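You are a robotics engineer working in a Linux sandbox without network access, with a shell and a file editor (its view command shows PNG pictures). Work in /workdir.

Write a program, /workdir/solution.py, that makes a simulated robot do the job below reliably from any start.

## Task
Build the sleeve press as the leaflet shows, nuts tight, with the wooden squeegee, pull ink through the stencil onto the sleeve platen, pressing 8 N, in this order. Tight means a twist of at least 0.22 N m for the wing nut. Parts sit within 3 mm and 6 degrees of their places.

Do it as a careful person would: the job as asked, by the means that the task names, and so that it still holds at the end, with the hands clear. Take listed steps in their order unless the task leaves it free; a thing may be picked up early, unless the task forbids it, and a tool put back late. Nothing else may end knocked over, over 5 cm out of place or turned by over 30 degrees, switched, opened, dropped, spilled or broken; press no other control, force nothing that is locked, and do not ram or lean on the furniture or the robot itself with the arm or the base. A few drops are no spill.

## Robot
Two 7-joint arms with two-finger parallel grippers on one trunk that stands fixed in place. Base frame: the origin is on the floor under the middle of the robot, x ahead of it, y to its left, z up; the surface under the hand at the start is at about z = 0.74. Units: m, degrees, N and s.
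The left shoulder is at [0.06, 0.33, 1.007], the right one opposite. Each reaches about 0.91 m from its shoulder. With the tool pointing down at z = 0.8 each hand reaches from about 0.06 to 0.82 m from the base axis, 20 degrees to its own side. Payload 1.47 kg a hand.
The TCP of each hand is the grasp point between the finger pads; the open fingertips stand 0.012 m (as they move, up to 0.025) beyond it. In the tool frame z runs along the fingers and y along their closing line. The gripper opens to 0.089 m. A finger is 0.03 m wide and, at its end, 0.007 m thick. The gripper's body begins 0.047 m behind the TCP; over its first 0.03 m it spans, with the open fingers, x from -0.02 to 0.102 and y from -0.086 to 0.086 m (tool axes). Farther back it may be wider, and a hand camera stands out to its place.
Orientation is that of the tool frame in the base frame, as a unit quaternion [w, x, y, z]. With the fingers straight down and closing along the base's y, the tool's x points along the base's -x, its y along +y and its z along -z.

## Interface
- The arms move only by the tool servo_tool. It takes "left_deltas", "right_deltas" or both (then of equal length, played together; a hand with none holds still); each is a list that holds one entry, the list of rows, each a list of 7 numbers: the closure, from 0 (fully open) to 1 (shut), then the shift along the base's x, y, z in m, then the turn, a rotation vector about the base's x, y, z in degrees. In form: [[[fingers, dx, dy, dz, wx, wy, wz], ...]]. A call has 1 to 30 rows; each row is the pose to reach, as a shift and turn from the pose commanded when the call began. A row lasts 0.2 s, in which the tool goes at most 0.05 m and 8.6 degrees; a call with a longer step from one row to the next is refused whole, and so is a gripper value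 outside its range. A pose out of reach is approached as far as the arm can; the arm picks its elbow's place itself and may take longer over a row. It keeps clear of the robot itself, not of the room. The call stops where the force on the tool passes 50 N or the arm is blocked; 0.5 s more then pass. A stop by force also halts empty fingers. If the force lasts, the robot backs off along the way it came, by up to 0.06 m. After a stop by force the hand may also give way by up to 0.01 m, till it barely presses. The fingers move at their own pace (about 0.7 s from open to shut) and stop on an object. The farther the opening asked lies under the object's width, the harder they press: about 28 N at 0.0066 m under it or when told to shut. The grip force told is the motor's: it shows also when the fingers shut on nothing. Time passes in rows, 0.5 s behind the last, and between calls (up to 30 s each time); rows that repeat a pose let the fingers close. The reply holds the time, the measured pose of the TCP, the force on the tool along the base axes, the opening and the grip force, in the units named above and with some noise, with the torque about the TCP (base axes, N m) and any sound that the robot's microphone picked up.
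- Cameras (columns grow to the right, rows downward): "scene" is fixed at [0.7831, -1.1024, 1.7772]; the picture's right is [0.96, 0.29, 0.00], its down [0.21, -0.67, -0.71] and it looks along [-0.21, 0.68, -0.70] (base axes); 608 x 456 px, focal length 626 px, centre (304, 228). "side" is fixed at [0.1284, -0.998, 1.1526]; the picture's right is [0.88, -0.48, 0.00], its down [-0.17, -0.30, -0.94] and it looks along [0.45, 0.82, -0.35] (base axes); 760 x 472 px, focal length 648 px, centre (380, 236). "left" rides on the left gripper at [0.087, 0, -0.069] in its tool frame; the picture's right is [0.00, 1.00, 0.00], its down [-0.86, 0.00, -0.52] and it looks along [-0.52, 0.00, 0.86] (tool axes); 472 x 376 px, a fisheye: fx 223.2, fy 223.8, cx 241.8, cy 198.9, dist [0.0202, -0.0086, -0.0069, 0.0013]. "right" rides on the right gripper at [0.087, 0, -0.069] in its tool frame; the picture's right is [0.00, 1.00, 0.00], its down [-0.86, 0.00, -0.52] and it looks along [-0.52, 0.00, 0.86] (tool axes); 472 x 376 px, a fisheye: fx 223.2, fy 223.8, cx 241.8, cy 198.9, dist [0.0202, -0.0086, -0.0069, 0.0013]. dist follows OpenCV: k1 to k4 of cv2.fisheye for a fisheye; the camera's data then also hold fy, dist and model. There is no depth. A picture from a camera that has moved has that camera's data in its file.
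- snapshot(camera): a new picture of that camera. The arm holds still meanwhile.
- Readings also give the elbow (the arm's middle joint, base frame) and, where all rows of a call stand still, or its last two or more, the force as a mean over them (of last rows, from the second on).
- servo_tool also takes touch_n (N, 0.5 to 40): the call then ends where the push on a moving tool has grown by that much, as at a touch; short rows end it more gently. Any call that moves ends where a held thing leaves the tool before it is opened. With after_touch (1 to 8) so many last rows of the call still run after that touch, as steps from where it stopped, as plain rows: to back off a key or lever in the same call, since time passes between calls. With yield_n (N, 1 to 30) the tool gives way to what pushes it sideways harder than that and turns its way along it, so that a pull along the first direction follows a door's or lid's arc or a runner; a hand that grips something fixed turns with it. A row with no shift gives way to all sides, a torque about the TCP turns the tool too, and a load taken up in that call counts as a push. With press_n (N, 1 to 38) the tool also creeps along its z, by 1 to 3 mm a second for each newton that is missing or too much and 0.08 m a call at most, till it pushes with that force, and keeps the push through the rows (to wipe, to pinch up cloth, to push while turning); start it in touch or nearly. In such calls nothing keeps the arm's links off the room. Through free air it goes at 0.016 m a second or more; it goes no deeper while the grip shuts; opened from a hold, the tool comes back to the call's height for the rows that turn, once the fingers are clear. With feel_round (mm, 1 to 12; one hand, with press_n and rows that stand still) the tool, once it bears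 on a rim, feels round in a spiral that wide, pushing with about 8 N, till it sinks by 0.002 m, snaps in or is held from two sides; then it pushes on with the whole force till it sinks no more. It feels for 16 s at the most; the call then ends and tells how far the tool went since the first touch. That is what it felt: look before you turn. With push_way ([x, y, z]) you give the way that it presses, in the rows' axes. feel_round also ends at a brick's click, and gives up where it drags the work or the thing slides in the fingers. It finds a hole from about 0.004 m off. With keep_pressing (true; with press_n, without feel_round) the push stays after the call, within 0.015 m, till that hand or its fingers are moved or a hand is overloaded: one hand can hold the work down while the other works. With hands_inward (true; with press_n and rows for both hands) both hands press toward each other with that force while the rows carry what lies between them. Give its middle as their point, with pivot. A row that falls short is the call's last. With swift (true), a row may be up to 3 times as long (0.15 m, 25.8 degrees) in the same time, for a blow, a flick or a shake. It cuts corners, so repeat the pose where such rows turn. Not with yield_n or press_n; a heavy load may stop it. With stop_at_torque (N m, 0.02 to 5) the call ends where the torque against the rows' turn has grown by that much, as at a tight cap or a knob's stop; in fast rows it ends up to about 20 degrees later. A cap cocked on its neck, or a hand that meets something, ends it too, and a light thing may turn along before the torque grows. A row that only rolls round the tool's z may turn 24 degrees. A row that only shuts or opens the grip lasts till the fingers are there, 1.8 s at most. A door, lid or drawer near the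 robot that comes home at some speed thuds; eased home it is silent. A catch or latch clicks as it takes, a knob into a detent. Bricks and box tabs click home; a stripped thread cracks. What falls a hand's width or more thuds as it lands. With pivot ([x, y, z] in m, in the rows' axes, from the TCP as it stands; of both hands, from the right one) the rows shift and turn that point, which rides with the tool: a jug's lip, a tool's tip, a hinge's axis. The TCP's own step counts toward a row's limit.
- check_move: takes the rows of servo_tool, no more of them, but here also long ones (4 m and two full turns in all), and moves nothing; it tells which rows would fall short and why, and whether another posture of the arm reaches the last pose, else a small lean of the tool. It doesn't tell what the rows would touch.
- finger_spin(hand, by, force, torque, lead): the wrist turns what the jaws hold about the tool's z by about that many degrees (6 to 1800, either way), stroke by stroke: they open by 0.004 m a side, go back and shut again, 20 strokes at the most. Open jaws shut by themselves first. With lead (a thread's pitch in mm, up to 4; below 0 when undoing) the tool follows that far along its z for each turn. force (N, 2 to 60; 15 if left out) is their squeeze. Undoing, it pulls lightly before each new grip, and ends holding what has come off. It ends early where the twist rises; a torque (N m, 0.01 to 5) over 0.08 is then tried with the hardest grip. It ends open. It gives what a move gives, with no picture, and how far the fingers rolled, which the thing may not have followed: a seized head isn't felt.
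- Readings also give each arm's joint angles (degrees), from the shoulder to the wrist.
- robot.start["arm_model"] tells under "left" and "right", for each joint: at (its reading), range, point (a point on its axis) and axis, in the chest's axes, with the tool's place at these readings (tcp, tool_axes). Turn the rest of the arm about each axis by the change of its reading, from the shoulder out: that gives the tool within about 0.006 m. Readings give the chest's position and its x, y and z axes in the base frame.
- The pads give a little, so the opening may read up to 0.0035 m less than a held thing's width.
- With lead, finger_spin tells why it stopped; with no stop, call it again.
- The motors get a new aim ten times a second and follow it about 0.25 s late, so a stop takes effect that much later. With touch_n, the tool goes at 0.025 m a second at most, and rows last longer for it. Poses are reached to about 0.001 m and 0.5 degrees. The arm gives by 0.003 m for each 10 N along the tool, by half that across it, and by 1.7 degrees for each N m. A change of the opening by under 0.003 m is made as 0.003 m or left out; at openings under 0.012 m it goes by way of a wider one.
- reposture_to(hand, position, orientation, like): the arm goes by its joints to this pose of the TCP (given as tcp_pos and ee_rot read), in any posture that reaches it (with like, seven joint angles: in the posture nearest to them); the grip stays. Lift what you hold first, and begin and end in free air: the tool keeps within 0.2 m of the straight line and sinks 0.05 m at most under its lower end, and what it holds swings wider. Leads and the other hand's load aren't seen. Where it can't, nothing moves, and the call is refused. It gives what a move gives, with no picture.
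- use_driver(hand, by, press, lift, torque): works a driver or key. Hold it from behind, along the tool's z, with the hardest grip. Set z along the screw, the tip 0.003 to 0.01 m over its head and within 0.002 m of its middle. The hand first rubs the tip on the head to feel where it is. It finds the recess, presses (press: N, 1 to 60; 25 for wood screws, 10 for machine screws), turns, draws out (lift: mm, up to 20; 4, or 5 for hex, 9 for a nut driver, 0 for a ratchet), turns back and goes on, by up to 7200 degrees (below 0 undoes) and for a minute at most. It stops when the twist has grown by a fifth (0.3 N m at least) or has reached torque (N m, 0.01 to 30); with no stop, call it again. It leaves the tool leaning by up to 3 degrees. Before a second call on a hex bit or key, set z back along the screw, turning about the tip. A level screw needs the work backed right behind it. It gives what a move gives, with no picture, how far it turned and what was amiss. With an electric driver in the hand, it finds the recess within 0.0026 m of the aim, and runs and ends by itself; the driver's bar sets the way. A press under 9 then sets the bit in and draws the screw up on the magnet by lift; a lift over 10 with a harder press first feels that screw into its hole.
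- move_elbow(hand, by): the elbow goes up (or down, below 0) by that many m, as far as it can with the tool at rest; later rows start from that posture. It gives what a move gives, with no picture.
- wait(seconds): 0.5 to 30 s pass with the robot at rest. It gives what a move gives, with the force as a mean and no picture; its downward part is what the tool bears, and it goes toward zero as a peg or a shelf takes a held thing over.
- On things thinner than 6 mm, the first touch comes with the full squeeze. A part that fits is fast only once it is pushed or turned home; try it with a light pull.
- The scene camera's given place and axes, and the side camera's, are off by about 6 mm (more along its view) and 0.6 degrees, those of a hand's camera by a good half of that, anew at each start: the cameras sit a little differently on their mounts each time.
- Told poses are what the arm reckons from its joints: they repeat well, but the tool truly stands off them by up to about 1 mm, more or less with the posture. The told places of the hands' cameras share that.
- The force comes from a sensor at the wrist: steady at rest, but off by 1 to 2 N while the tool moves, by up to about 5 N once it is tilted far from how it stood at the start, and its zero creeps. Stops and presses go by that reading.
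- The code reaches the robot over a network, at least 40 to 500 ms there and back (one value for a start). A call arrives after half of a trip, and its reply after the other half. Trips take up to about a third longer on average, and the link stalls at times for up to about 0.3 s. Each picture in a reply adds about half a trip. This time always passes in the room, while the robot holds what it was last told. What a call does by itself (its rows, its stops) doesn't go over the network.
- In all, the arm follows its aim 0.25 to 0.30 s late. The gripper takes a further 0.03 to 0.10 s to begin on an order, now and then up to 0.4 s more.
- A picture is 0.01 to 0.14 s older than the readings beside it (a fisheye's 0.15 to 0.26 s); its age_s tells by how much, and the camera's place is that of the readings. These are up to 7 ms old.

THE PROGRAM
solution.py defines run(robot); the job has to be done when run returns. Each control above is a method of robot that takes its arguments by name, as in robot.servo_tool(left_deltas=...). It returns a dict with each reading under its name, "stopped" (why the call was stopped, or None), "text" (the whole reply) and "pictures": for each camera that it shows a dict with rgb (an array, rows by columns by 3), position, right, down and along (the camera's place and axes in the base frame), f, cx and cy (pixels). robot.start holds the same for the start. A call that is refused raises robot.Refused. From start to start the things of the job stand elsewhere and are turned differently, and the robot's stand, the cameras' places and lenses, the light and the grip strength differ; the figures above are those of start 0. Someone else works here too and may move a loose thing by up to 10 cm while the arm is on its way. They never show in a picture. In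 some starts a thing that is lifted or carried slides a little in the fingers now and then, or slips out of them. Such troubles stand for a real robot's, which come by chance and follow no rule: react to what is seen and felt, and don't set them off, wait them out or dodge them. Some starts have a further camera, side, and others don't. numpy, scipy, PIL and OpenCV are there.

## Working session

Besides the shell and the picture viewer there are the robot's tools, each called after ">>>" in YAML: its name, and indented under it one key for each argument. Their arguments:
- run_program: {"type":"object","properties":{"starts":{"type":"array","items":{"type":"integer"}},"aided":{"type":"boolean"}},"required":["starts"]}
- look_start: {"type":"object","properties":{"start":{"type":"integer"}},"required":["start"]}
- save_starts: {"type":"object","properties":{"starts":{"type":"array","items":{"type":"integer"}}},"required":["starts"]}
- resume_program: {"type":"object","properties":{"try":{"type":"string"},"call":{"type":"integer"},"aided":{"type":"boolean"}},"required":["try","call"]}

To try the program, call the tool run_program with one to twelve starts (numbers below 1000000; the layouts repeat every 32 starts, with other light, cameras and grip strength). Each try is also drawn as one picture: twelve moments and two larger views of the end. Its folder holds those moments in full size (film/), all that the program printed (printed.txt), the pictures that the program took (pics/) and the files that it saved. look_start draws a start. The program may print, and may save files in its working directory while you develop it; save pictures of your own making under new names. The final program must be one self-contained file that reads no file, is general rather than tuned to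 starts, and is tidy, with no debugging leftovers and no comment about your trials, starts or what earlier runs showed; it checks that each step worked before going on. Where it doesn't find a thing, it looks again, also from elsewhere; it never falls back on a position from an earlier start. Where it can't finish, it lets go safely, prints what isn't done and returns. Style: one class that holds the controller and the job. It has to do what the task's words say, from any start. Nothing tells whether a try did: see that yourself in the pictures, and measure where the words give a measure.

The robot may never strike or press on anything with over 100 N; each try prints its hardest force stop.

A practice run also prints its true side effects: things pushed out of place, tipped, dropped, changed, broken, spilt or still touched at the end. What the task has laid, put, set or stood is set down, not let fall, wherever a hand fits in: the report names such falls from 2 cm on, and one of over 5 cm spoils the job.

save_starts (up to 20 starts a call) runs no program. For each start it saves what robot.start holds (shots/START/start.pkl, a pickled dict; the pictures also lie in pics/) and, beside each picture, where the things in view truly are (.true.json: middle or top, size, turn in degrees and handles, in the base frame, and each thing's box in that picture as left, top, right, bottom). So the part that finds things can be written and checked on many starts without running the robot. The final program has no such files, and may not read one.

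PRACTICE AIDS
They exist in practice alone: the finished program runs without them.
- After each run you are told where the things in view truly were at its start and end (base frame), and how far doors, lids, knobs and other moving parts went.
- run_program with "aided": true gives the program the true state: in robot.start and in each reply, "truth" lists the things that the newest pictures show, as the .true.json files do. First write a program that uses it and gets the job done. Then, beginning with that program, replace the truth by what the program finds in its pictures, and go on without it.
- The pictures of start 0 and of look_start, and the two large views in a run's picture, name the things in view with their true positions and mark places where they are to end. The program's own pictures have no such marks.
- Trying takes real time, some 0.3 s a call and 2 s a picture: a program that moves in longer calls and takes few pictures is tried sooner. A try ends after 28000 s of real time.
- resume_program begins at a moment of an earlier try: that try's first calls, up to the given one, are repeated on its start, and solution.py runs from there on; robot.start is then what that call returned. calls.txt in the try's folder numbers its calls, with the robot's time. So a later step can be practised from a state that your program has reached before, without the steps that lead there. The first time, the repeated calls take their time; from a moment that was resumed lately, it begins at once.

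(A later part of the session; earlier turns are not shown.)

```bash
cd /workdir
cat dev/p5_job.py
```

```text
# ---------------------------------------------------------------- the job

SIDE = {'left': 1, 'right': -1}
STIFFNESS, ATTEMPTS = 6.7, 16
USUAL_POSTURE = [-13, -35, -10, 129, -6, 85, 24]
PRINT_FORCE, SQUEEGEE_WEIGHT = 8, 0.7
STROKE_START, STROKE_END, STENCIL_LEVEL = 64, -74, 32.5
TIGHT_TORQUE, NUT_SEAT, RACK_DEPTH = 0.4, 33, 19
LOOSE, PLACED, FAST, FITTED = range(4)

# The leaflet's steps. For each part: its places in the press frame, its turns there, how far over its place it meets
# the tip of its post and how far over it it may come to rest.
LEAFLET = {
    'spacer': ([(x, y, 0) for x, y in STUDS], range(0, 360, 30), 44, 2.5),
    'rail': ([(105, 0, 18)], (90, 270), 26, 3),
    'washer': ([(x, y, 30) for x, y in STUDS], range(0, 360, 30), 14, 8),
    'nut': ([(x, y, 40) for x, y in STUDS], range(0, 360, 30), 4, 1.5),
    'fork': ([(105, 0, 30)], (90, 270), 9, 6.5),
    'riser': ([(-5, 0, 0)], (0, 180), 26, 2.5),
    'platen': ([(-5, 0, 17)], (0, 180), 9, 2.5),
    'pad': ([(x, y, 0) for x, y in PEGS], range(0, 360, 30), 12, 9),
    'screen': ([(-5, 0, 30)], (0,), 13, 4.5),
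}
# How many of each part there are, in the order in which they are easiest to make out.
STOCK = dict(screen=1, rail=1, platen=1, squeegee=1, riser=1, pad=2, fork=1, spacer=2, washer=2, nut=2)
# How the fingers come down on a part to fasten it: (their opening, the height of their tips, turns of the hand).
FASTENINGS = {'nut': (47, 13.5, (0, 180)), 'fork': (31, 23, (90, 270)), 'pad': (12, 30, range(0, 360, 30))}


class PressBuilder:
    """Controls the robot and does the job. A step that doesn't work out raises RuntimeError and is tried afresh."""

    def __init__(self, robot):
        self.robot = robot
        self.state = dict(robot.start)
        chest = frame(np.array(self.state['chest position']) * 1000, np.transpose(self.state['chest axes']))
        self.shoulder = {hand: apply(chest, np.array(self.state['arm_model'][hand]['point'][0]) * 1000)
                         for hand in SIDE}
        self.opening = dict.fromkeys(SIDE, OPEN)
        self.mount = dict.fromkeys(SIDE, np.eye(4))
        self.hand = 'right'
        self.base = frame((520, 0, 770))
        self.stand = frame((500, 0, TABLE_LEVEL))
        self.parts, self.sought_in_vain = [], []
        self.latest = self.load = self.blank = None
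        self.setbacks = 0
        self.random = np.random.default_rng(0)

    def whim(self):
        """A random amount that grows with the setbacks, so that a step isn't tried the same way each time."""
        return min(self.setbacks, 3) * self.random.random()

    # ------------------------------------------------------------ readings of the working hand

    def reading(self, name):
        return np.array(self.state[f'{self.hand}_{name}'], float)

    def tool(self):
        turn = Rotation.from_quat(np.roll(self.reading('ee_rot'), -1))
        return frame(self.reading('tcp_pos') * 1000, turn.as_matrix())

    def roll(self):
        """How far the wrist is rolled from the middle of its range, counted like a twist."""
        return SIDE[self.hand] * self.reading('joint angles')[6]

    def holds(self, width):
        return max(width - 5, 1.2) < self.reading('width') * 1000 < width + 2.5

    # ------------------------------------------------------------ motion

    def rows(self, poses):
        start = self.tool()
        return [[1 - self.opening[self.hand] / OPEN, *(pose[:3, 3] - start[:3, 3]) / 1000,
                 *rotvec(pose[:3, :3] @ start[:3, :3].T)] for pose in poses]

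    def follow(self, poses, shift=45, turn=8.2, **options):
        """Moves through the poses. Returns True if a stop that the options ask for cut it short."""
        poses = [unstretched(self.shoulder[self.hand], pose) for pose in poses]
        for _ in range(12):
            poses = spaced([self.tool(), *poses], shift, turn)
            self.state.update(self.robot.servo_tool(**{f'{self.hand}_deltas': [self.rows(poses[:30])]}, **options))
            stopped = self.state['stopped']
            if self.latest and self.latest.name in FASTENINGS and re.search('snap|click', self.state['text']):
                self.latest.stage = FAST
            if stopped and 'left the tool' in stopped and not self.load:
                away = [norm((inv(self.tool()) @ pose - np.eye(4)) * [50, 50, 50, 1]) for pose in poses[:30]]
                poses = poses[np.argmin(away):]
            elif stopped and 'asked' not in stopped:
                raise RuntimeError(stopped)
            elif stopped or len(poses) <= 30:
                return bool(stopped)
            else:
                poses = poses[30:]
        raise RuntimeError('the arm makes no headway')

    def step(self, by, **options):
        return self.follow([shifted(self.tool(), by)], **options)

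    def spin(self, start, by, pace, **options):
        """Rolls the tool from a pose about that pose's own axis; positive is anticlockwise from above."""
        return self.follow([start @ frame(turn=-UP * by * k / 3) for k in (1, 2, 3)], turn=pace, **options)

    def grip(self, opening):
        self.opening[self.hand] = max(opening, 0)
        self.follow([self.tool()] * 2)

    def bulk(self, tool):
        """Points of the hand and its load at a tool pose, in the press frame."""
        points = gripper_points(20, 20) + ((self.load.points,) if self.load else ())
        return apply(inv(self.base) @ tool, np.vstack(points))

    def hover(self, tool):
        """The pose lifted to where the hand and its load pass over all parts."""
        points = self.bulk(tool)
        level = height_under(self.load.skyline, points) if self.load else SAFE_LEVEL
        return shifted(tool, UP * max(0, np.max(level - points[:, 2])))

    def meets_stand(self, tool):
        points = self.bulk(tool)
        return np.any(points[:, 2] < stand_level(self.stand, points, 20))

    def drawn_back(self, tool, by):
        """The pose moved toward the robot; along the load if that points away from the robot."""
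        way = unit(tool[:3, 0] * [1, 1, 0]) if self.load else self.base[:3, 0]
        share = way @ self.base[:3, 0]
        return shifted(tool, -by * (way * np.sign(share) if abs(share) > 0.6 else self.base[:3, 0]))

    def rise(self):
        start = self.tool()
        height = self.hover(start)[2, 3] - start[2, 3]
        if height > 3:
            self.follow([shifted(start, UP * min(h, height)) for h in (3, 8, 16, 30, height)])

    def cross(self, target, settle=0):
        """Goes up and across to above a pose, round the leaflet's stand."""
        self.rise()
        start, end = self.tool(), self.hover(target)
        for back in range(0, 300, 30):
            first, last = self.drawn_back(start, back), self.drawn_back(end, back * self.meets_stand(end))
            path = [self.hover(pose) for pose in route(self.shoulder[self.hand], first, self.roll(), last)]
            if not any(self.meets_stand(pose) for pose in path):
                break
        path = [start] + [first] * (2 if back else 0) + path + [end] * (settle + bool(back))
        self.follow([self.hover(pose) for pose in spaced(path, 45, 8.2)])

    def travel(self, target, settle=0):
        """Goes to above a pose; by way of the parking place if the arm gets tangled on the direct way."""
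        self.cross(target, settle)
        if self.tangled():
            self.park()
            self.cross(target, settle)

    def descend(self, target, gentle=6, touch=3):
        """Goes straight down to a pose, slowly at last, unless it touches something. Returns the height left."""
        def left():
            return self.tool()[2, 3] - target[2, 3]

        for level, shift, force in ((gentle, 45, touch + 2), (0, 1.01, touch)):
            if left() > level + 0.2 and self.follow([shifted(target, UP * level)], shift, touch_n=force):
                if left() > level + 3:
                    break
        return left()

    def go_over(self, target):
        """Comes to rest exactly above a pose."""
        self.travel(target)
        above = unstretched(self.shoulder[self.hand], self.hover(target))
        if norm(self.tool()[:3, 3] - above[:3, 3]) > 6 or norm(rotvec(self.tool()[:3, :3] @ above[:3, :3].T)) > 3:
            raise RuntimeError('the hand does not get there')

    def reaches(self, *targets):
        """Asks the robot whether the hand gets down to each of the poses in turn."""
        poses, roll, start = [], self.roll(), self.tool()
        for target in targets:
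            path = route(self.shoulder[self.hand], start, roll, target)
            path = [self.hover(pose) for pose in path[::-6][::-1]] + [target, self.hover(target)]
            poses += [unstretched(self.shoulder[self.hand], pose) for pose in path]
            start, roll = target, winding(self.shoulder[self.hand], target)
        try:
            return 'short' not in self.robot.check_move(**{f'{self.hand}_deltas': [self.rows(poses[:30])]})['text']
        except self.robot.Refused:
            return False

    def tangled(self):
        """Whether the arm has wound round to the stop of a shoulder joint or locked its elbow."""
        joints = self.reading('joint angles')
        return max(abs(joints[0]), abs(joints[2])) > 166 or joints[3] < 25

    def park(self):
        """Brings the arm out of the other's way, and back to its usual posture if it has got tangled."""
        pose, was_tangled = parked(self.shoulder[self.hand]), self.tangled()
        self.cross(pose)
        if was_tangled or self.tangled() or norm((self.tool() - pose)[:3, 3]) > 40:
            turn = np.roll(Rotation.from_matrix(pose[:3, :3]).as_quat(), 1)
            with suppress(self.robot.Refused):
                self.state.update(self.robot.reposture_to(hand=self.hand, position=(pose[:3, 3] / 1000).tolist(),
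                                                          orientation=turn.tolist(), like=USUAL_POSTURE))

    def untangle(self):
        if self.tangled():
            self.park()

    def use(self, hand):
        if hand != self.hand:
            self.park()
            self.hand = hand

    # ------------------------------------------------------------ looking

    def look(self):
        """A view from the working hand, without its own fingers and their load."""
        reply = self.robot.snapshot(camera=self.hand)
        self.state.update(reply)
        view, tool = make_view(reply['pictures'][self.hand], self.mount[self.hand]), self.tool()
        fingers, rest = gripper_boxes(*[self.reading('width') * 1000] * 2)
        own = [lattice(ranges, 12) for ranges in fingers + rest[:5]] + ([self.load.points] if self.load else [])
        for points in own:
            paint(view.usable, project(view, apply(tool, points)), 0, 4)
        return view

    def look_from(self, tool):
        options = [self.drawn_back(self.hover(tool), back) for back in range(0, 300, 15)]
        self.travel(next((pose for pose in options if not self.meets_stand(pose)), options[-1]), settle=2)
        return self.look()

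    def look_down(self, camera, azimuth):
        """A view with the camera at a place, or as near to it as the arm gets."""
        turn = tool_turn(azimuth)
        return self.look_from(frame(within_reach(self.shoulder[self.hand], camera - turn @ CAMERA), turn))

    def sight(self, tool):
        """Two views from either side of the way down to a pose."""
        above = self.hover(tool)
        return [self.look_from(shifted(above, tool[:3, 1] * [1, 1, 0] * side)) for side in (35, -35)]

    def things(self, without=None):
        return [(SHAPES[part.name], part.pose) for part in self.parts if part is not without and part.pose is not None]

    def ground(self, without=None):
        return height_maps(self.base, self.stand, self.things(without))

    def sight_base(self, views, reaches=(5, 4, 3, 2), guess=None):
        """Updates the base's pose, which a push may have changed."""
        others = self.things(self.load and self.load.part)
        base, support = max((refine(BASE, start, views, (3, 3, 0.01, 0.01, 0.01, 1), reaches, others)
                             for start in (self.base, guess) if start is not None), key=lambda fit: fit[1])
        if support > 0.3:
            for part in self.parts:
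                if part.stage > LOOSE:
                    part.pose = base @ inv(self.base) @ part.pose
            self.base = base

    def side_views(self, offset):
        side = SIDE[self.hand]
        return [self.look_down(apply(self.base, [offset, side * y, 230]), side * 90) for y in (480, 330, 180)]

    def touch_base(self):
        """Feels the height of the base's top."""
        self.opening[self.hand] = 0
        for place in ((-20, 75), (20, 60), (-60, 90)):
            spot = apply(self.base, [place[0], SIDE[self.hand] * place[1], fingertip(0) - 8])
            target = frame(spot, tool_turn(bearing(spot - self.shoulder[self.hand])))
            self.go_over(target)
            if 1 < self.descend(target, 15, 2) < 15:
                level = self.tool()[2, 3] - fingertip(0)
                self.rise()
                self.opening[self.hand] = OPEN
                return level
        raise RuntimeError('the base is not where it seemed to be')

    def get_bearings(self):
        """Finds the press, calibrates both hand cameras on it and finds the parts."""
        views = []
        for self.hand, side in SIDE.items():
            inward = -30 * side * (1 + self.whim())
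            views.append(self.look_down(self.shoulder[self.hand] + [410, inward, 95], 90 * side))
            self.park()
        self.base, views = find_base(views, self.base[2, 3]), []
        self.stand, levels = frame((290, 0, TABLE_LEVEL)), []
        for hand in ('right', 'left'):
            self.use(hand)
            own = self.side_views(-20 * self.whim())
            middle = within_reach(self.shoulder[hand], apply(self.base, [0, 0, 130]), 610)
            self.travel(frame(middle, self.tool()[:3, :3]))
            for roll in SIDE[hand] * np.array([135, 45, -45, -135]):
                self.spin(self.tool(), roll - self.roll(), 23)
                self.follow([self.tool()] * 2)
                own.append(self.look())
            mount, self.base, _ = calibrate(own, find_base(own[3:], self.base[2, 3]), np.eye(4), 3,
                                            (14, 12, 10, 8, 5, 4, 3, 2))
            levels.append(self.touch_base())
            self.base[2, 3] = levels[-1]
            self.mount[hand], self.base, support = calibrate(own, self.base, mount, 0.01, (4, 3, 2, 2))
            if support < 0.4:
                raise RuntimeError('the press is not made out')
            views += own
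        self.base[2, 3] = np.mean(levels)
        self.stand = find_stand(views, self.base)
        self.parts = [SimpleNamespace(name=name, pose=None, home=None, stage=LOOSE, sure=False, stuck=0, fumbled=0)
                      for name, count in STOCK.items() for _ in range(count)]
        self.take_stock(views)
< truncated lines 304-492 >
...e is None:
            part.home = part.pose if part.first_seen is None or tilt_of(part.pose) < 5 else part.first_seen
        aside = unit(target[:3, 0] * [1, 1, 0])
        grasp.in_part = inv(part.pose) @ shifted(target, aside * (aside @ (self.tool() - target)[:3, 3]))
        self.take_up(part, grasp, self.tool())
        if part.stage == PLACED and part.name in FASTENINGS and self.step(UP * 6, shift=1, touch_n=4):
            part.stage = FAST
            raise RuntimeError('it is fast already')
        part.stage = LOOSE
        self.rise()
        if not self.holds(grasp.width):
            raise RuntimeError('it slipped out of the fingers')

    def release(self):
        part, grasp = self.load.part, self.load.grasp
        part.pose, self.load = self.tool() @ inv(grasp.in_part), None
        self.grip(opening_for(grasp.width))

    def set_down(self, place):
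        self.go_over(place)
        if self.descend(shifted(place, UP * -5), 10) > 11:
            raise RuntimeError('something is in the way')
        self.release()
        self.rise()

    def fetch(self, name, goals):
        """Picks up a part and carries it to above one of the goals, which are poses in the press frame.

        A part that lies on its side or can't be taken straight there is first set down elsewhere. Returns the
        tool pose that puts the part at its goal.
        """
        hides_base = name == 'screen'
        for _ in range(5):
            part = self.find(name)
            plan = self.plan(part, [self.base @ goal for goal in goals])
            if plan.goal is None:
                self.pick(part, plan.grasp)
                self.set_down(plan.place)
                continue
            goal = inv(self.base) @ plan.goal
            if hides_base:
                self.sight_base(self.sight(plan.place))
            self.pick(part, plan.grasp)
            if not hides_base:
                self.sight_base(self.sight(plan.place))
            return self.base @ goal @ plan.grasp.in_part
        raise RuntimeError('it does not come to stand where it can be taken')

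    def put_back(self):
        if self.load and self.load.part.stage == LOOSE and self.holds(self.load.grasp.width):
            self.travel(self.load.origin)
            self.descend(shifted(self.load.origin, UP * -3), 9)

    def let_go(self):
        if self.load:
            self.release()
        elif self.reading('grip_force') > 5 and self.reading('width') > 0.0012:
            self.grip(min(self.reading('width') * 1000 + 10, OPEN))

    def attempt(self, name, action, *arguments):
        """Tells whether an action goes through without a setback."""
        try:
            action(*arguments)
            return True
        except (RuntimeError, self.robot.Refused) as setback:
            print(f'{name}: {setback}')
            return False

    def persist(self, name, action, *arguments):
        """Tells whether a step gets done. After a setback the hand gets clear and the step starts afresh."""
        for self.setbacks in range(ATTEMPTS):
            if self.setbacks % 4 == 3 and self.parts:
                self.attempt('looking round', self.survey)
            if self.attempt(name, action, *arguments):
                return True
            for move in (self.put_back, self.let_go, self.rise, self.untangle):
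                self.attempt('getting clear', move)
        return False

    # ------------------------------------------------------------ the steps

    def sink(self, level, free):
        """Goes slowly on down to a height while it makes headway, giving way to what pushes the hand sideways."""
        for _ in range(6):
            start = self.tool()[2, 3]
            push = (self.reading('contact_force') - free) * [1, 1, 0]
            if norm(push) > 1.5:
                self.step(push / STIFFNESS)
            if not self.step(UP * (level - self.tool()[2, 3]), shift=1.2, touch_n=4) or start - self.tool()[2, 3] < 0.4:
                break
        return self.tool()[2, 3]

    def feel_round(self, middle, radius, depth):
        """Bears lightly on what holds the part up while the hand spirals outward, until it drops where it fits.

        Tells whether it found the part held from the side.
        """
        level = self.tool()[2, 3]
        sway = min(3, 50 * radius / SHAPES[self.load.part.name].radius)
        centre, phase = (middle @ inv(self.load.grasp.in_part))[:3, 3], self.random.uniform(0, 360)
        shares = np.sqrt(np.linspace(0, 1, max(24, int(5 * radius ** 2))))
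        spiral = [shifted(turned_about(middle, centre, UP * sway * share * np.sin(0.9 * k)),
                          rot(UP * (phase + 360 * share * max(2, radius / 0.7))) @ [radius * share, 0, 0])
                  for k, share in enumerate(shares)]
        self.step(UP * -depth)
        while spiral and self.tool()[2, 3] > level - 0.9:
            piece, spiral = [shifted(pose, UP * (self.tool() - pose)[2, 3]) for pose in spiral[:12]], spiral[12:]
            if self.follow(piece, shift=1.6, touch_n=8):
                return True
        return False

    def insert(self, place, entry, rest):
        """Lowers the held part over its posts to its seat, feeling for the way wherever it catches.

        A part that stops a little short but is held from the side is seated, too: it has slid in the fingers.
        """
        clear = entry + 5 + 0.05 * SHAPES[self.load.part.name].radius
        self.go_over(place)
        if self.descend(shifted(place, UP * (clear + 1)), 0) > 2:
            raise RuntimeError('something is in the way')
        self.follow([shifted(place, UP * clear)])
        free, caught, tries = self.reading('contact_force'), self.hover(place), []
        while (gap := self.sink(place[2, 3] - 2.5, free) - place[2, 3]) > rest and self.load.part.stage < FAST:
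            if self.tool()[2, 3] < caught[2, 3] - 2.5:
                caught, tries = self.tool(), []
            if sum(tries) > 1 and gap < rest + 3.5:
                break
            if len(tries) == 4:
                raise RuntimeError('it does not go down')
            more = 0.4 * len(tries)
            tries.append(self.feel_round(caught, (1.3 + more) * (1.6 if gap > entry - 2.5 else 1), 1.8 + more))
        if not self.holds(self.load.grasp.width):
            raise RuntimeError('it slipped out of the fingers')

    def come_over(self, part):
        """Brings the better placed hand over a part to fasten it, leaning no more than its reach calls for.

        Returns the tool pose with the fingers down on the part.
        """
        def pose(turn, lean):
            axes = rot(self.base[:3, 1] * -lean) @ tool_turn(bearing(part.pose[:3, 0]) + turn)
            return frame(part.pose[:3, 3] + UP * (height + 4) - axes[:, 2] * (fingertip(opening) - 4), axes)

        def effort(way):
            hand, turn, lean = way
            return strain(self.shoulder[hand], pose(turn, lean), self.base) + lean / 1.5 + 3 * (hand != self.hand)

        opening, height, turns = FASTENINGS[part.name]
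        self.rise()
        hand, *way = min(product(SIDE, turns, range(0, 16, 2)), key=effort)
        if hand != self.hand:
            self.use(hand)
            self.opening[hand] = OPEN
            self.sight_base(self.sight(pose(*way)))
        self.opening[hand] = opening
        self.go_over(pose(*way))
        return pose(*way)

    def click(self, part):
        """Presses a part home from above until it clicks."""
        target = self.come_over(part)
        free = self.reading('contact_force')
        self.descend(shifted(target, UP * -2), 14)
        for _ in range(30):
            push = self.reading('contact_force') - free
            if part.stage == FAST or push[2] > 41 or self.tool()[2, 3] < target[2, 3] - 8:
                break
            self.step([*push[:2] / STIFFNESS, -1.5 if push[2] < 35 else -0.8])
        if part.stage < FAST:
            raise RuntimeError('it does not click home')

    def tighten(self, free):
        """Turns a seated nut on in small steps. Tells whether the twist gets high enough."""
        for _ in range(20):
            torque = self.reading('moment')[2] - free
            if torque > TIGHT_TORQUE:
                print(f'wing nut tightened with {torque:.2f} N m')
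                return True
            if self.roll() < -150:
                break
            self.spin(self.tool(), -np.clip((TIGHT_TORQUE - torque) * 28, 1.8, 8), 5)
        return False

    def screw_down(self, part):
        """Runs a wing nut down its stud, half a turn at a time between the open fingers, and tightens it."""
        def centred():
            tool = self.tool()
            return frame([*home[:2, 3], tool[2, 3]], swing(tool[:3, 2], home[:3, 2]) @ tool[:3, :3])

        home, gaps = self.come_over(part), []
        seat, last = self.base[2, 3] + NUT_SEAT, twist_of(home[:3, :3]) - self.roll() - 95
        self.descend(home)
        while len(gaps) < 6 or gaps[-6] - 1 > gaps[-1] > -4:
            part.stage = FAST if len(gaps) > 3 else part.stage
            self.grip(9)
            self.descend(shifted(centred(), UP * -5), 5)
            gaps.append(apply(self.tool(), UP * fingertip(9))[2] - 10 - seat)
            free = self.reading('moment')[2]
            ahead = wrap(last - twist_of(self.tool()[:3, :3]) + 90) - 90
            self.step(UP * 1.5)
            stopped = ahead < 0 and self.spin(centred(), ahead, 20 if gaps[-1] > 2.5 else 11, stop_at_torque=0.15)
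            tight = stopped and gaps[-1] < 3 and self.tighten(free)
            part.pose = frame([*part.pose[:2, 3], seat + max(gaps[-1], 0)], UP * (twist_of(self.tool()[:3, :3]) + 11))
            self.grip(47)
            if tight:
                return
            self.spin(centred(), 191 if self.roll() < -45 else 11, 23)
        part.stage = PLACED
        raise RuntimeError('the nut does not run down')

    def confirm(self, part):
        """Looks whether a part sits where it was put; once more, and from elsewhere, if it doesn't seem to."""
        shape = SHAPES[part.name]
        self.rise()
        self.opening[self.hand] = OPEN
        views = self.sight(self.tool())
        self.sight_base(views)
        goal = part.pose
        pose, support = refine(shape, goal, views, (2, 2, 3, 3, 3, 3), others=[(BASE, self.base), *self.things(part)])
        if support < 0.33 or not coincide(shape, pose, goal):
            self.inspect(part)
            if not coincide(shape, part.pose, goal):
                raise RuntimeError('it does not sit in its place')
            part.pose = goal

    def seats(self, name):
        """The poses in the press frame at which a part of this name is still wanted."""
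        places, turns = LEAFLET.get(name, [(), ()])[:2]
        taken = [apply(inv(self.base), part.pose[:3, 3]) for part in self.parts
                 if part.name == name and part.stage == FITTED]
        return [frame(place, UP * turn) for place in places for turn in turns
                if all(norm(spot - place) > 30 for spot in taken)]

    def place(self, name, goals, entry, rest):
        """Puts a part down at one of the goals, unless it has slipped into place by itself, and returns it."""
        part = self.find(name)
        goal = next((goal for goal in self.base @ np.array(goals) if coincide(SHAPES[name], part.pose, goal)
                     and angle_between(part.pose[:3, 0], goal[:3, 0]) < 16), None)
        if goal is None or part.stage > LOOSE:
            place = self.fetch(name, goals)
            part, goal = self.load.part, place @ inv(self.load.grasp.in_part)
            self.insert(place, entry, rest)
            self.release()
        part.stage, part.sure = max(part.stage, PLACED), False
        part.pose = shifted(goal, (part.pose - goal)[:3, 3] * [1, 1, 0] * (name in FASTENINGS))
        return part

    def fit(self, name):
        """Fits one more part of this name."""
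        part = (next((part for part in self.parts if part.name == name and part.stage == FAST), None)
                or self.place(name, self.seats(name), *LEAFLET[name][2:]))
        if name == 'nut':
            self.screw_down(part)
        elif name not in FASTENINGS:
            self.confirm(part)
        elif part.stage < FAST:
            self.click(part)
        part.stage = FITTED
        self.rise()

    def look_at_stencil(self):
        self.rise()
        self.follow([self.tool()] * 3)
        return stencil_patch(self.look(), next(part.pose for part in self.parts if part.name == 'screen'))

    def pull(self):
        """Pulls the squeegee over the whole stencil and looks whether the ink has gone through."""
        place = self.fetch('squeegee', [frame((STROKE_START, 0, STENCIL_LEVEL), UP * turn) for turn in (90, 270)])
        self.go_over(place)
        self.blank = self.look_at_stencil() if self.blank is None else self.blank
        self.follow([self.tool()] * 6)
        free = self.reading('contact_force')[2]
        self.descend(shifted(place, UP * -5), 26)
        press = dict(press_n=PRINT_FORCE + SQUEEGEE_WEIGHT + free, push_way=[0, 0, -1], keep_pressing=True)
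        self.follow([self.tool()] * 15, **press)
        slid, grasp = (self.tool() - place)[2, 3], self.load.grasp
        if not -6 < slid < 22:
            raise RuntimeError('the blade does not meet the stencil')
        grasp.in_part = shifted(grasp.in_part, UP * slid)
        self.take_up(self.load.part, grasp, shifted(self.load.origin, UP * slid))
        self.step(self.base[:3, 0] * (STROKE_END - STROKE_START), shift=4.7, **press)
        force = self.reading('contact_force')[2] - free
        share = inked_share(self.blank, self.look_at_stencil())
        print(f'stroke pulled with {force:.1f} N; {share:.0%} of the print shows')
        if share < 0.8:
            raise RuntimeError('the print is not whole')

    def put_away(self):
        """Stands the squeegee back where it stood before it was taken."""
        if self.load:
            self.insert(self.load.origin, RACK_DEPTH, 4)
            self.release()
            self.rise()
        part = self.find('squeegee')
        offset = inv(part.home) @ part.pose
        if norm(offset[:3, 3]) > 15 or tilt_of(offset) > 10 or abs(wrap(bearing(offset[:3, 0]), 180)) > 15:
            goals = [inv(self.base) @ part.home @ frame(turn=UP * turn) for turn in (0, 180)]
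            self.confirm(self.place('squeegee', goals, RACK_DEPTH, 4))

    def work(self):
        steps = [('finding the press', self.get_bearings)]
        steps += [(f'fitting a {name}', self.fit, name) for name in LEAFLET for _ in range(STOCK[name])]
        steps += [('printing', self.pull), ('putting the squeegee back', self.put_away)]
        while steps and self.persist(*steps[0]):
            steps.pop(0)
        self.attempt('getting clear', self.park)
        print(f'Not done: {", ".join(step[0] for step in steps)}.' if steps else 'Done.')


def run(robot):
    PressBuilder(robot).work()
```

View /workdir/runs/037_start489/film.png

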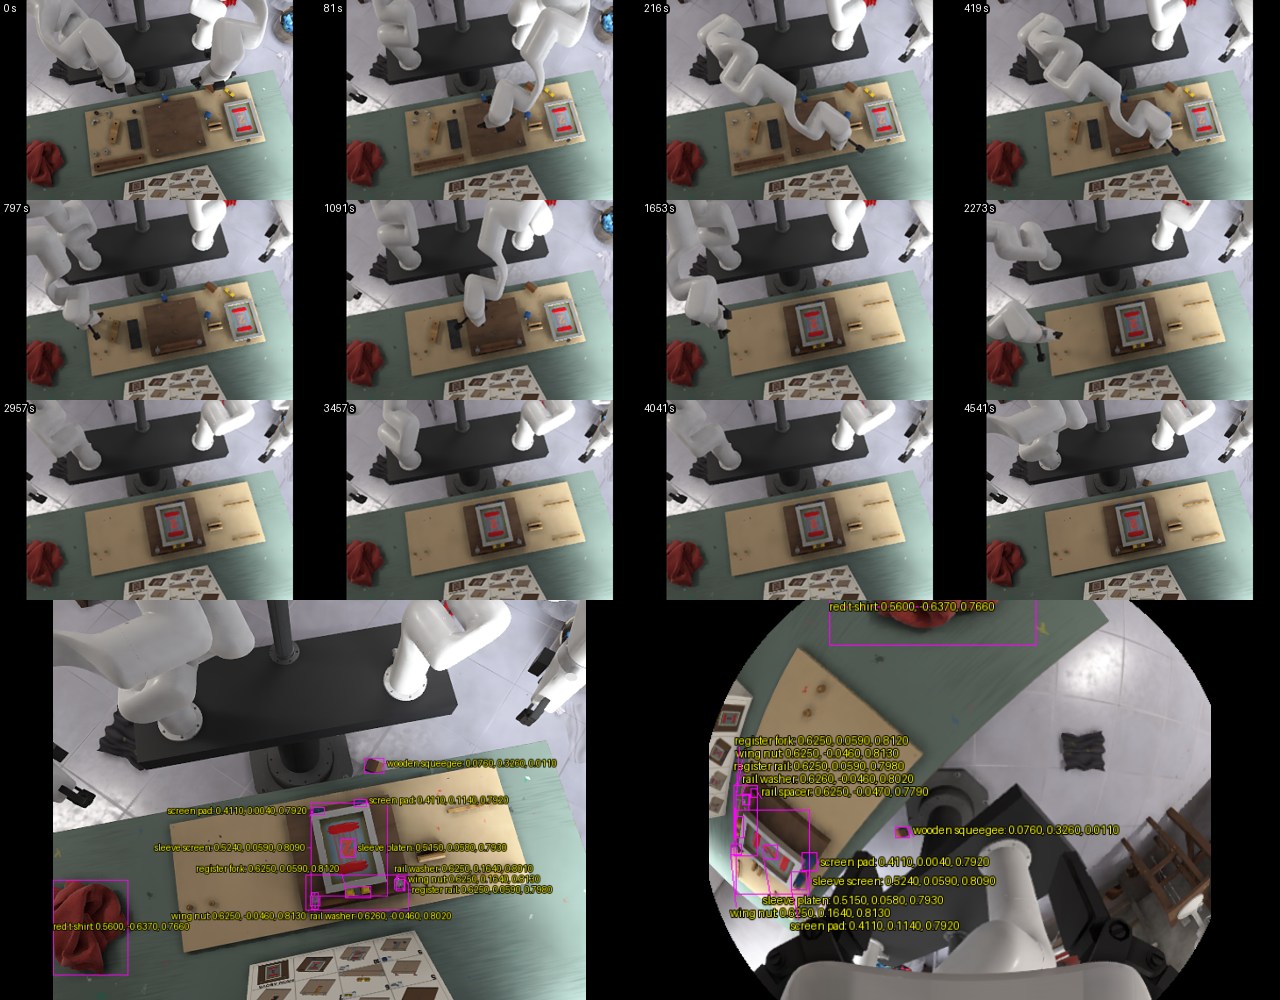

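```bash
cd /workdir; sed -n 304,492p dev/p5_job.py
```

```text
        for part in self.parts:
            part.first_seen = part.pose

    def misses_at(self, place):
        """How often a close look has failed to show a part at about this place."""
        return sum(norm((place - other)[:2]) < 45 for other in self.sought_in_vain)

    def take_stock(self, views):
        """Finds all loose parts in views of the whole work place."""
        loose = [part for part in self.parts if part.stage == LOOSE]
        for part in loose:
            part.pose = None
        for name in STOCK:
            sought = [part for part in loose if part.name == name]
            fits = [fit for fit in (locate(name, views, self.ground()) if sought else [])
                    if fit.agreement > 0.4 and fit.merit > 0.9 + 0.2 * self.misses_at(fit.centre)]
            for part, fit in zip(sought, fits):
                part.pose, part.sure = fit.pose, fit.merit > 1.3 and tilt_of(fit.pose) < 1 and len(RESTS[name]) == 1

    def survey(self):
        """Looks over the whole work place again, from other places than before."""
        views, offset = [], self.random.uniform(-90, 40)
        for hand in sorted(SIDE, key=lambda hand: hand != self.hand):
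            self.use(hand)
            self.opening[hand] = OPEN
            views += self.side_views(offset) + [self.look_down(apply(self.base, [offset, 0, 230]), SIDE[hand] * -45)]
        self.sight_base(views, (8, 6, 4, 3, 2), find_base(views, self.base[2, 3]))
        self.take_stock(views)
        self.latest = None

    def close_look(self, part, centre):
        """Looks for a part from close by round a place. Returns the poses that fit, with their merits."""
        shape = SHAPES[part.name]
        self.use(min(SIDE, key=lambda hand: norm(centre - self.shoulder[hand]) - 40 * (hand == self.hand)))
        self.opening[self.hand] = OPEN
        azimuth = bearing(centre - self.shoulder[self.hand]) + self.random.uniform(-20, 20)
        over = np.append(centre[:2], self.base[2, 3] + 150 + 0.6 * shape.radius)
        views = [self.look_down(over + rot([0, 0, azimuth]) @ [x, y, 0], azimuth)
                 for x, y in ((0, 60), (65 + 0.3 * shape.radius, 0), (0, -60))]
        seats = [self.base @ seat for seat in self.seats(part.name)]
        seats = [seat for seat in seats if norm((seat[:3, 3] - centre)[:2]) < 40]
        fits = [(fit.merit - norm(fit.centre - centre) / 500, fit.pose)
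                for fit in locate(part.name, views, self.ground(part), centre, 130, seats)
                if fit.agreement > 0.35 and fit.merit > (0.8 if norm(fit.centre - centre) < 15 else 1)]
        if part.stage == PLACED:
            pose, support = refine(shape, part.pose, views, (3, 3, 5, 8, 8, 15), (6, 4, 3, 2, 2, 1.5),
                                   [(BASE, self.base), *self.things(part)])
            fits += [(0.8 + support, pose)] * bool(support > 0.35)
        return sorted(fits, key=lambda fit: -fit[0])

    def inspect(self, part):
        """Takes a close look for a part round the place where it was last known."""
        shape = SHAPES[part.name]
        centre = apply(part.pose, shape.centre)
        fits = self.close_look(part, centre)
        if not fits:
            part.pose, part.stage = None, LOOSE
            self.sought_in_vain.append(centre)
            raise RuntimeError('it is not where it was')
        part.pose = fits[0][1]
        part.sure = norm(apply(part.pose, shape.centre) - centre) < 45

    def comb(self, part):
        """Looks closely at one patch of the work place after another until a missing part shows."""
        patches = apply(self.base, box((-125, 60), range(-450, 451, 150), [0]) + self.random.uniform(-30, 30, 3))
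        for centre in sorted(patches, key=lambda patch: norm(patch - self.tool()[:3, 3])):
            if fits := self.close_look(part, centre):
                part.pose, part.sure = fits[0][1], False
                return
        raise RuntimeError('it is not to be seen')

    def find(self, name):
        """A part of this name that is still to be fitted, with its pose freshly known."""
        def known():
            return [part for part in sought if part.pose is not None]

        def effort(part):
            way = norm(part.pose[:3, 3] - self.tool()[:3, 3]) + 1000 * (tilt_of(part.pose) > 35) + 600 * self.whim()
            return part.stage == LOOSE, part.stuck, part is not self.latest, way

        sought = [part for part in self.parts if part.name == name and part.stage < FAST]
        if not known():
            self.survey()
        if not known() and name == 'spacer':
            self.sweep_platen()
        if not known():
            self.comb(sought[0])
        self.latest = min(known(), key=effort)
        for _ in range(2):
            if not self.latest.sure:
                self.inspect(self.latest)
        return self.latest

    # ------------------------------------------------------------ handling

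    def plan(self, part, goals):
        """The best way within reach to bring a part to a goal or, failing that, to a better place to start from."""
        ground = self.ground(part)
        if part.fumbled > 2:
            self.nudge(part, ground)
            raise RuntimeError('it lies awkwardly')
        options = list(grasps(part.name, part.pose, ground))
        fitter = min(SIDE, key=lambda hand: min(norm(goal[:3, 3] - self.shoulder[hand]) for goal in goals))
        spots = [spot for spot in free_spots(part.name, ground)
                 if norm((spot - part.pose[:3, 3])[:2]) > 25 and not self.misses_at(spot)]
        spots.sort(key=lambda spot: (not 260 < norm((spot - self.shoulder[fitter])[:2]) < 660, 60 * self.whim()
                                     + 2 * norm(spot - part.pose[:3, 3]) + norm(spot - goals[0][:3, 3])))
        plans = []
        for hand, shoulder in self.shoulder.items():
            own = [SimpleNamespace(**{**vars(grasp), 'hand': hand, 'cost': grasp.cost + self.whim()
                                      + strain(shoulder, grasp.tool, self.base) + 0.3 * (hand != self.hand)})
                   for grasp in options]
            own = sorted((grasp for grasp in own if grasp.cost < np.inf), key=lambda grasp: grasp.cost)
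            if tilt_of(part.pose) < 35:
                plans += sorted(fittings(shoulder, part.name, own[:150], goals, ground), key=lambda plan: plan.cost)[:8]
            plans += islice(stagings(shoulder, part.name, own, spots, ground), 8)
        for plan in sorted(plans, key=lambda plan: plan.cost + 8 * (plan.goal is None)):
            self.use(plan.grasp.hand)
            if self.reaches(plan.grasp.tool, plan.place):
                part.stuck = 0
                return plan
        part.stuck += 1
        if part.stuck > 1:
            self.nudge(part, ground)
        raise RuntimeError('there is no room for the fingers')

    def nudge(self, part, ground):
        """Moves a part that the fingers can't get round to where they can."""
        part.sure, part.fumbled = False, 0
        self.use(min(SIDE, key=lambda hand: norm(part.pose[:3, 3] - self.shoulder[hand])))
        strokes = sorted(nudges(part.name, part.pose, ground), key=lambda stroke: stroke.cost + 0.15 * self.whim()
                         + 0.1 * strain(self.shoulder[self.hand], stroke.start, self.base))
        for stroke in strokes[:8]:
            if self.reaches(stroke.start):
                self.opening[self.hand] = 0
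                self.go_over(stroke.start)
                touched = self.descend(shifted(stroke.start, UP * -3 * stroke.on_top), 8) > 1
                if touched and stroke.on_top:
                    self.step(stroke.way, shift=4, press_n=5, push_way=[0, 0, -1])
                elif not touched and not stroke.on_top:
                    self.step(stroke.way, shift=4, touch_n=8)
                return

    def sweep_platen(self):
        """Wipes the loose platen's face with the shut fingers, because a black part doesn't show on it."""
        platen = self.find('platen')
        self.use(min(SIDE, key=lambda hand: norm(platen.pose[:3, 3] - self.shoulder[hand])))
        for start, way in sweeps(self.shoulder[self.hand], platen.pose, self.ground()):
            self.opening[self.hand] = 0
            self.go_over(start)
            if self.descend(start, 25) > 1:
                self.step(-way / 5, shift=4, press_n=5, push_way=[0, 0, -1])
            else:
                self.step(way, shift=5, touch_n=6)
        self.survey()

    def take_up(self, part, grasp, origin):
        """Notes the hand's load and the tool pose that puts it back."""
        least = SAFE_LEVEL if any(other.pose is None for other in self.parts) else LOW_LEVEL
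        self.load = SimpleNamespace(part=part, grasp=grasp, origin=origin, skyline=skyline(self.ground(part), least),
                                    points=apply(inv(grasp.in_part), SHAPES[part.name].edge))

    def pick(self, part, grasp):
        shape = SHAPES[part.name]
        part.sure = False
        self.opening[self.hand] = OPEN
        views, others = self.sight(grasp.tool), [(BASE, self.base), *self.things(part)]
        pose, support = refine(shape, part.pose, views, (2, 2, 1.5, 0.1, 0.1, 4), others=others)
        change = apply(pose, shape.centre) - apply(part.pose, shape.centre)
        if support < 0.3 or norm(change * [1, 1, 0.5]) > 3.5:
            raise RuntimeError('it is not where it was')
        part.pose = shifted(pose, -UP * change[2])
        target = part.pose @ grasp.in_part
        self.opening[self.hand] = opening_for(grasp.width)
        self.go_over(lead_in(shape, part.pose, target))
        part.fumbled += 1
        if abs(target[2, 1]) > 0.05:
            self.descend(lead_in(shape, part.pose, target), 0)
        beyond = grasp.grounded * (5 if part.name == 'nut' else 3)
        if self.descend(shifted(target, UP * -beyond), 6 + beyond) > 1.5 + beyond:
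            raise RuntimeError('something is in the way of the fingers')
        if grasp.grounded:
            self.step(UP * (0.1 + max(0, fingertip(grasp.width) - fingertip(self.opening[self.hand]))))
        self.grip(grasp.width - 10)
        if not self.holds(grasp.width):
            self.grip(opening_for(grasp.width))
            raise RuntimeError('the grip missed')
        part.fumbled = 0
        if part.home is None:
```

```bash
cd /workdir; head -3 runs/037_start489/calls.txt; awk '$2>1380 && $2<1560' runs/037_start489/calls.txt | awk '{printf "%s:%s:%s ", $1,$2,substr($4,1,5)}'; ls runs/037_start489/pics | wc -l; ls runs/037_start489/pics | head -8
```

```text
1 6.7 s servo_tool
2 8.8 s servo_tool
3 8.9 s snapshot
813:1381.9:servo 814:1383.2:servo 815:1384.9:servo 816:1386.4:servo 817:1386.5:snaps 818:1388.1:servo 819:1388.2:snaps 820:1389.2:servo 821:1392.0:servo 822:1392.9:servo 823:1397.2:servo 824:1398.6:servo 825:1399.9:servo 826:1401.5:servo 827:1403.0:servo 828:1405.0:servo 829:1408.3:servo 830:1409.2:servo 831:1410.1:servo 832:1411.0:servo 833:1411.9:servo 834:1412.7:servo 835:1413.6:servo 836:1414.5:servo 837:1415.4:servo 838:1416.3:servo 839:1418.0:servo 840:1419.7:servo 841:1422.1:servo 842:1422.3:snaps 843:1424.0:servo 844:1424.2:snaps 845:1425.9:servo 846:1426.1:snaps 847:1427.7:check 848:1430.0:servo 849:1430.1:snaps 850:1431.7:servo 851:1431.8:snaps 852:1433.4:servo 853:1437.3:servo 854:1439.2:servo 855:1441.0:servo 856:1442.7:servo 857:1447.4:servo 858:1450.8:servo 859:1453.0:servo 860:1454.3:servo 861:1456.2:servo 862:1461.1:servo 863:1461.2:snaps 864:1463.0:servo 865:1463.1:snaps 866:1464.9:servo 867:1465.0:snaps 868:1467.7:check 869:1470.2:servo 870:1470.3:snaps 871:1471.9:servo 872:1472.0:snaps 873:1473.6:servo 874:1476.6:servo 875:1478.7:servo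 876:1480.0:servo 877:1481.7:servo 878:1483.2:servo 879:1483.3:snaps 880:1484.9:servo 881:1485.0:snaps 882:1486.2:servo 883:1489.0:servo 884:1489.9:servo 885:1493.8:servo 886:1495.1:servo 887:1496.4:servo 888:1498.0:servo 889:1499.5:servo 890:1501.4:servo 891:1504.8:servo 892:1505.6:servo 893:1506.5:servo 894:1507.4:servo 895:1508.3:servo 896:1509.2:servo 897:1510.0:servo 898:1510.9:servo 899:1511.8:servo 900:1513.5:servo 901:1515.5:check 902:1517.2:servo 903:1519.2:servo 904:1519.4:snaps 905:1521.0:servo 906:1521.1:snaps 907:1523.7:servo 908:1523.9:snaps 909:1525.5:servo 910:1525.6:snaps 911:1527.2:servo 912:1530.8:servo 913:1532.9:servo 914:1534.2:servo 915:1536.1:servo 916:1539.4:servo 917:1540.7:servo 918:1541.6:servo 919:1547.1:servo 920:1548.4:servo 921:1549.9:servo 922:1551.8:servo 923:1553.0:servo 924:1553.2:snaps 925:1555.5:servo 926:1555.7:snaps 927:1559.0:servo 928:1559.2:snaps 1826
000_left.json
000_left.png
000_right.json
000_right.png
000_scene.json
000_scene.png
000_side.json
000_side.png
```

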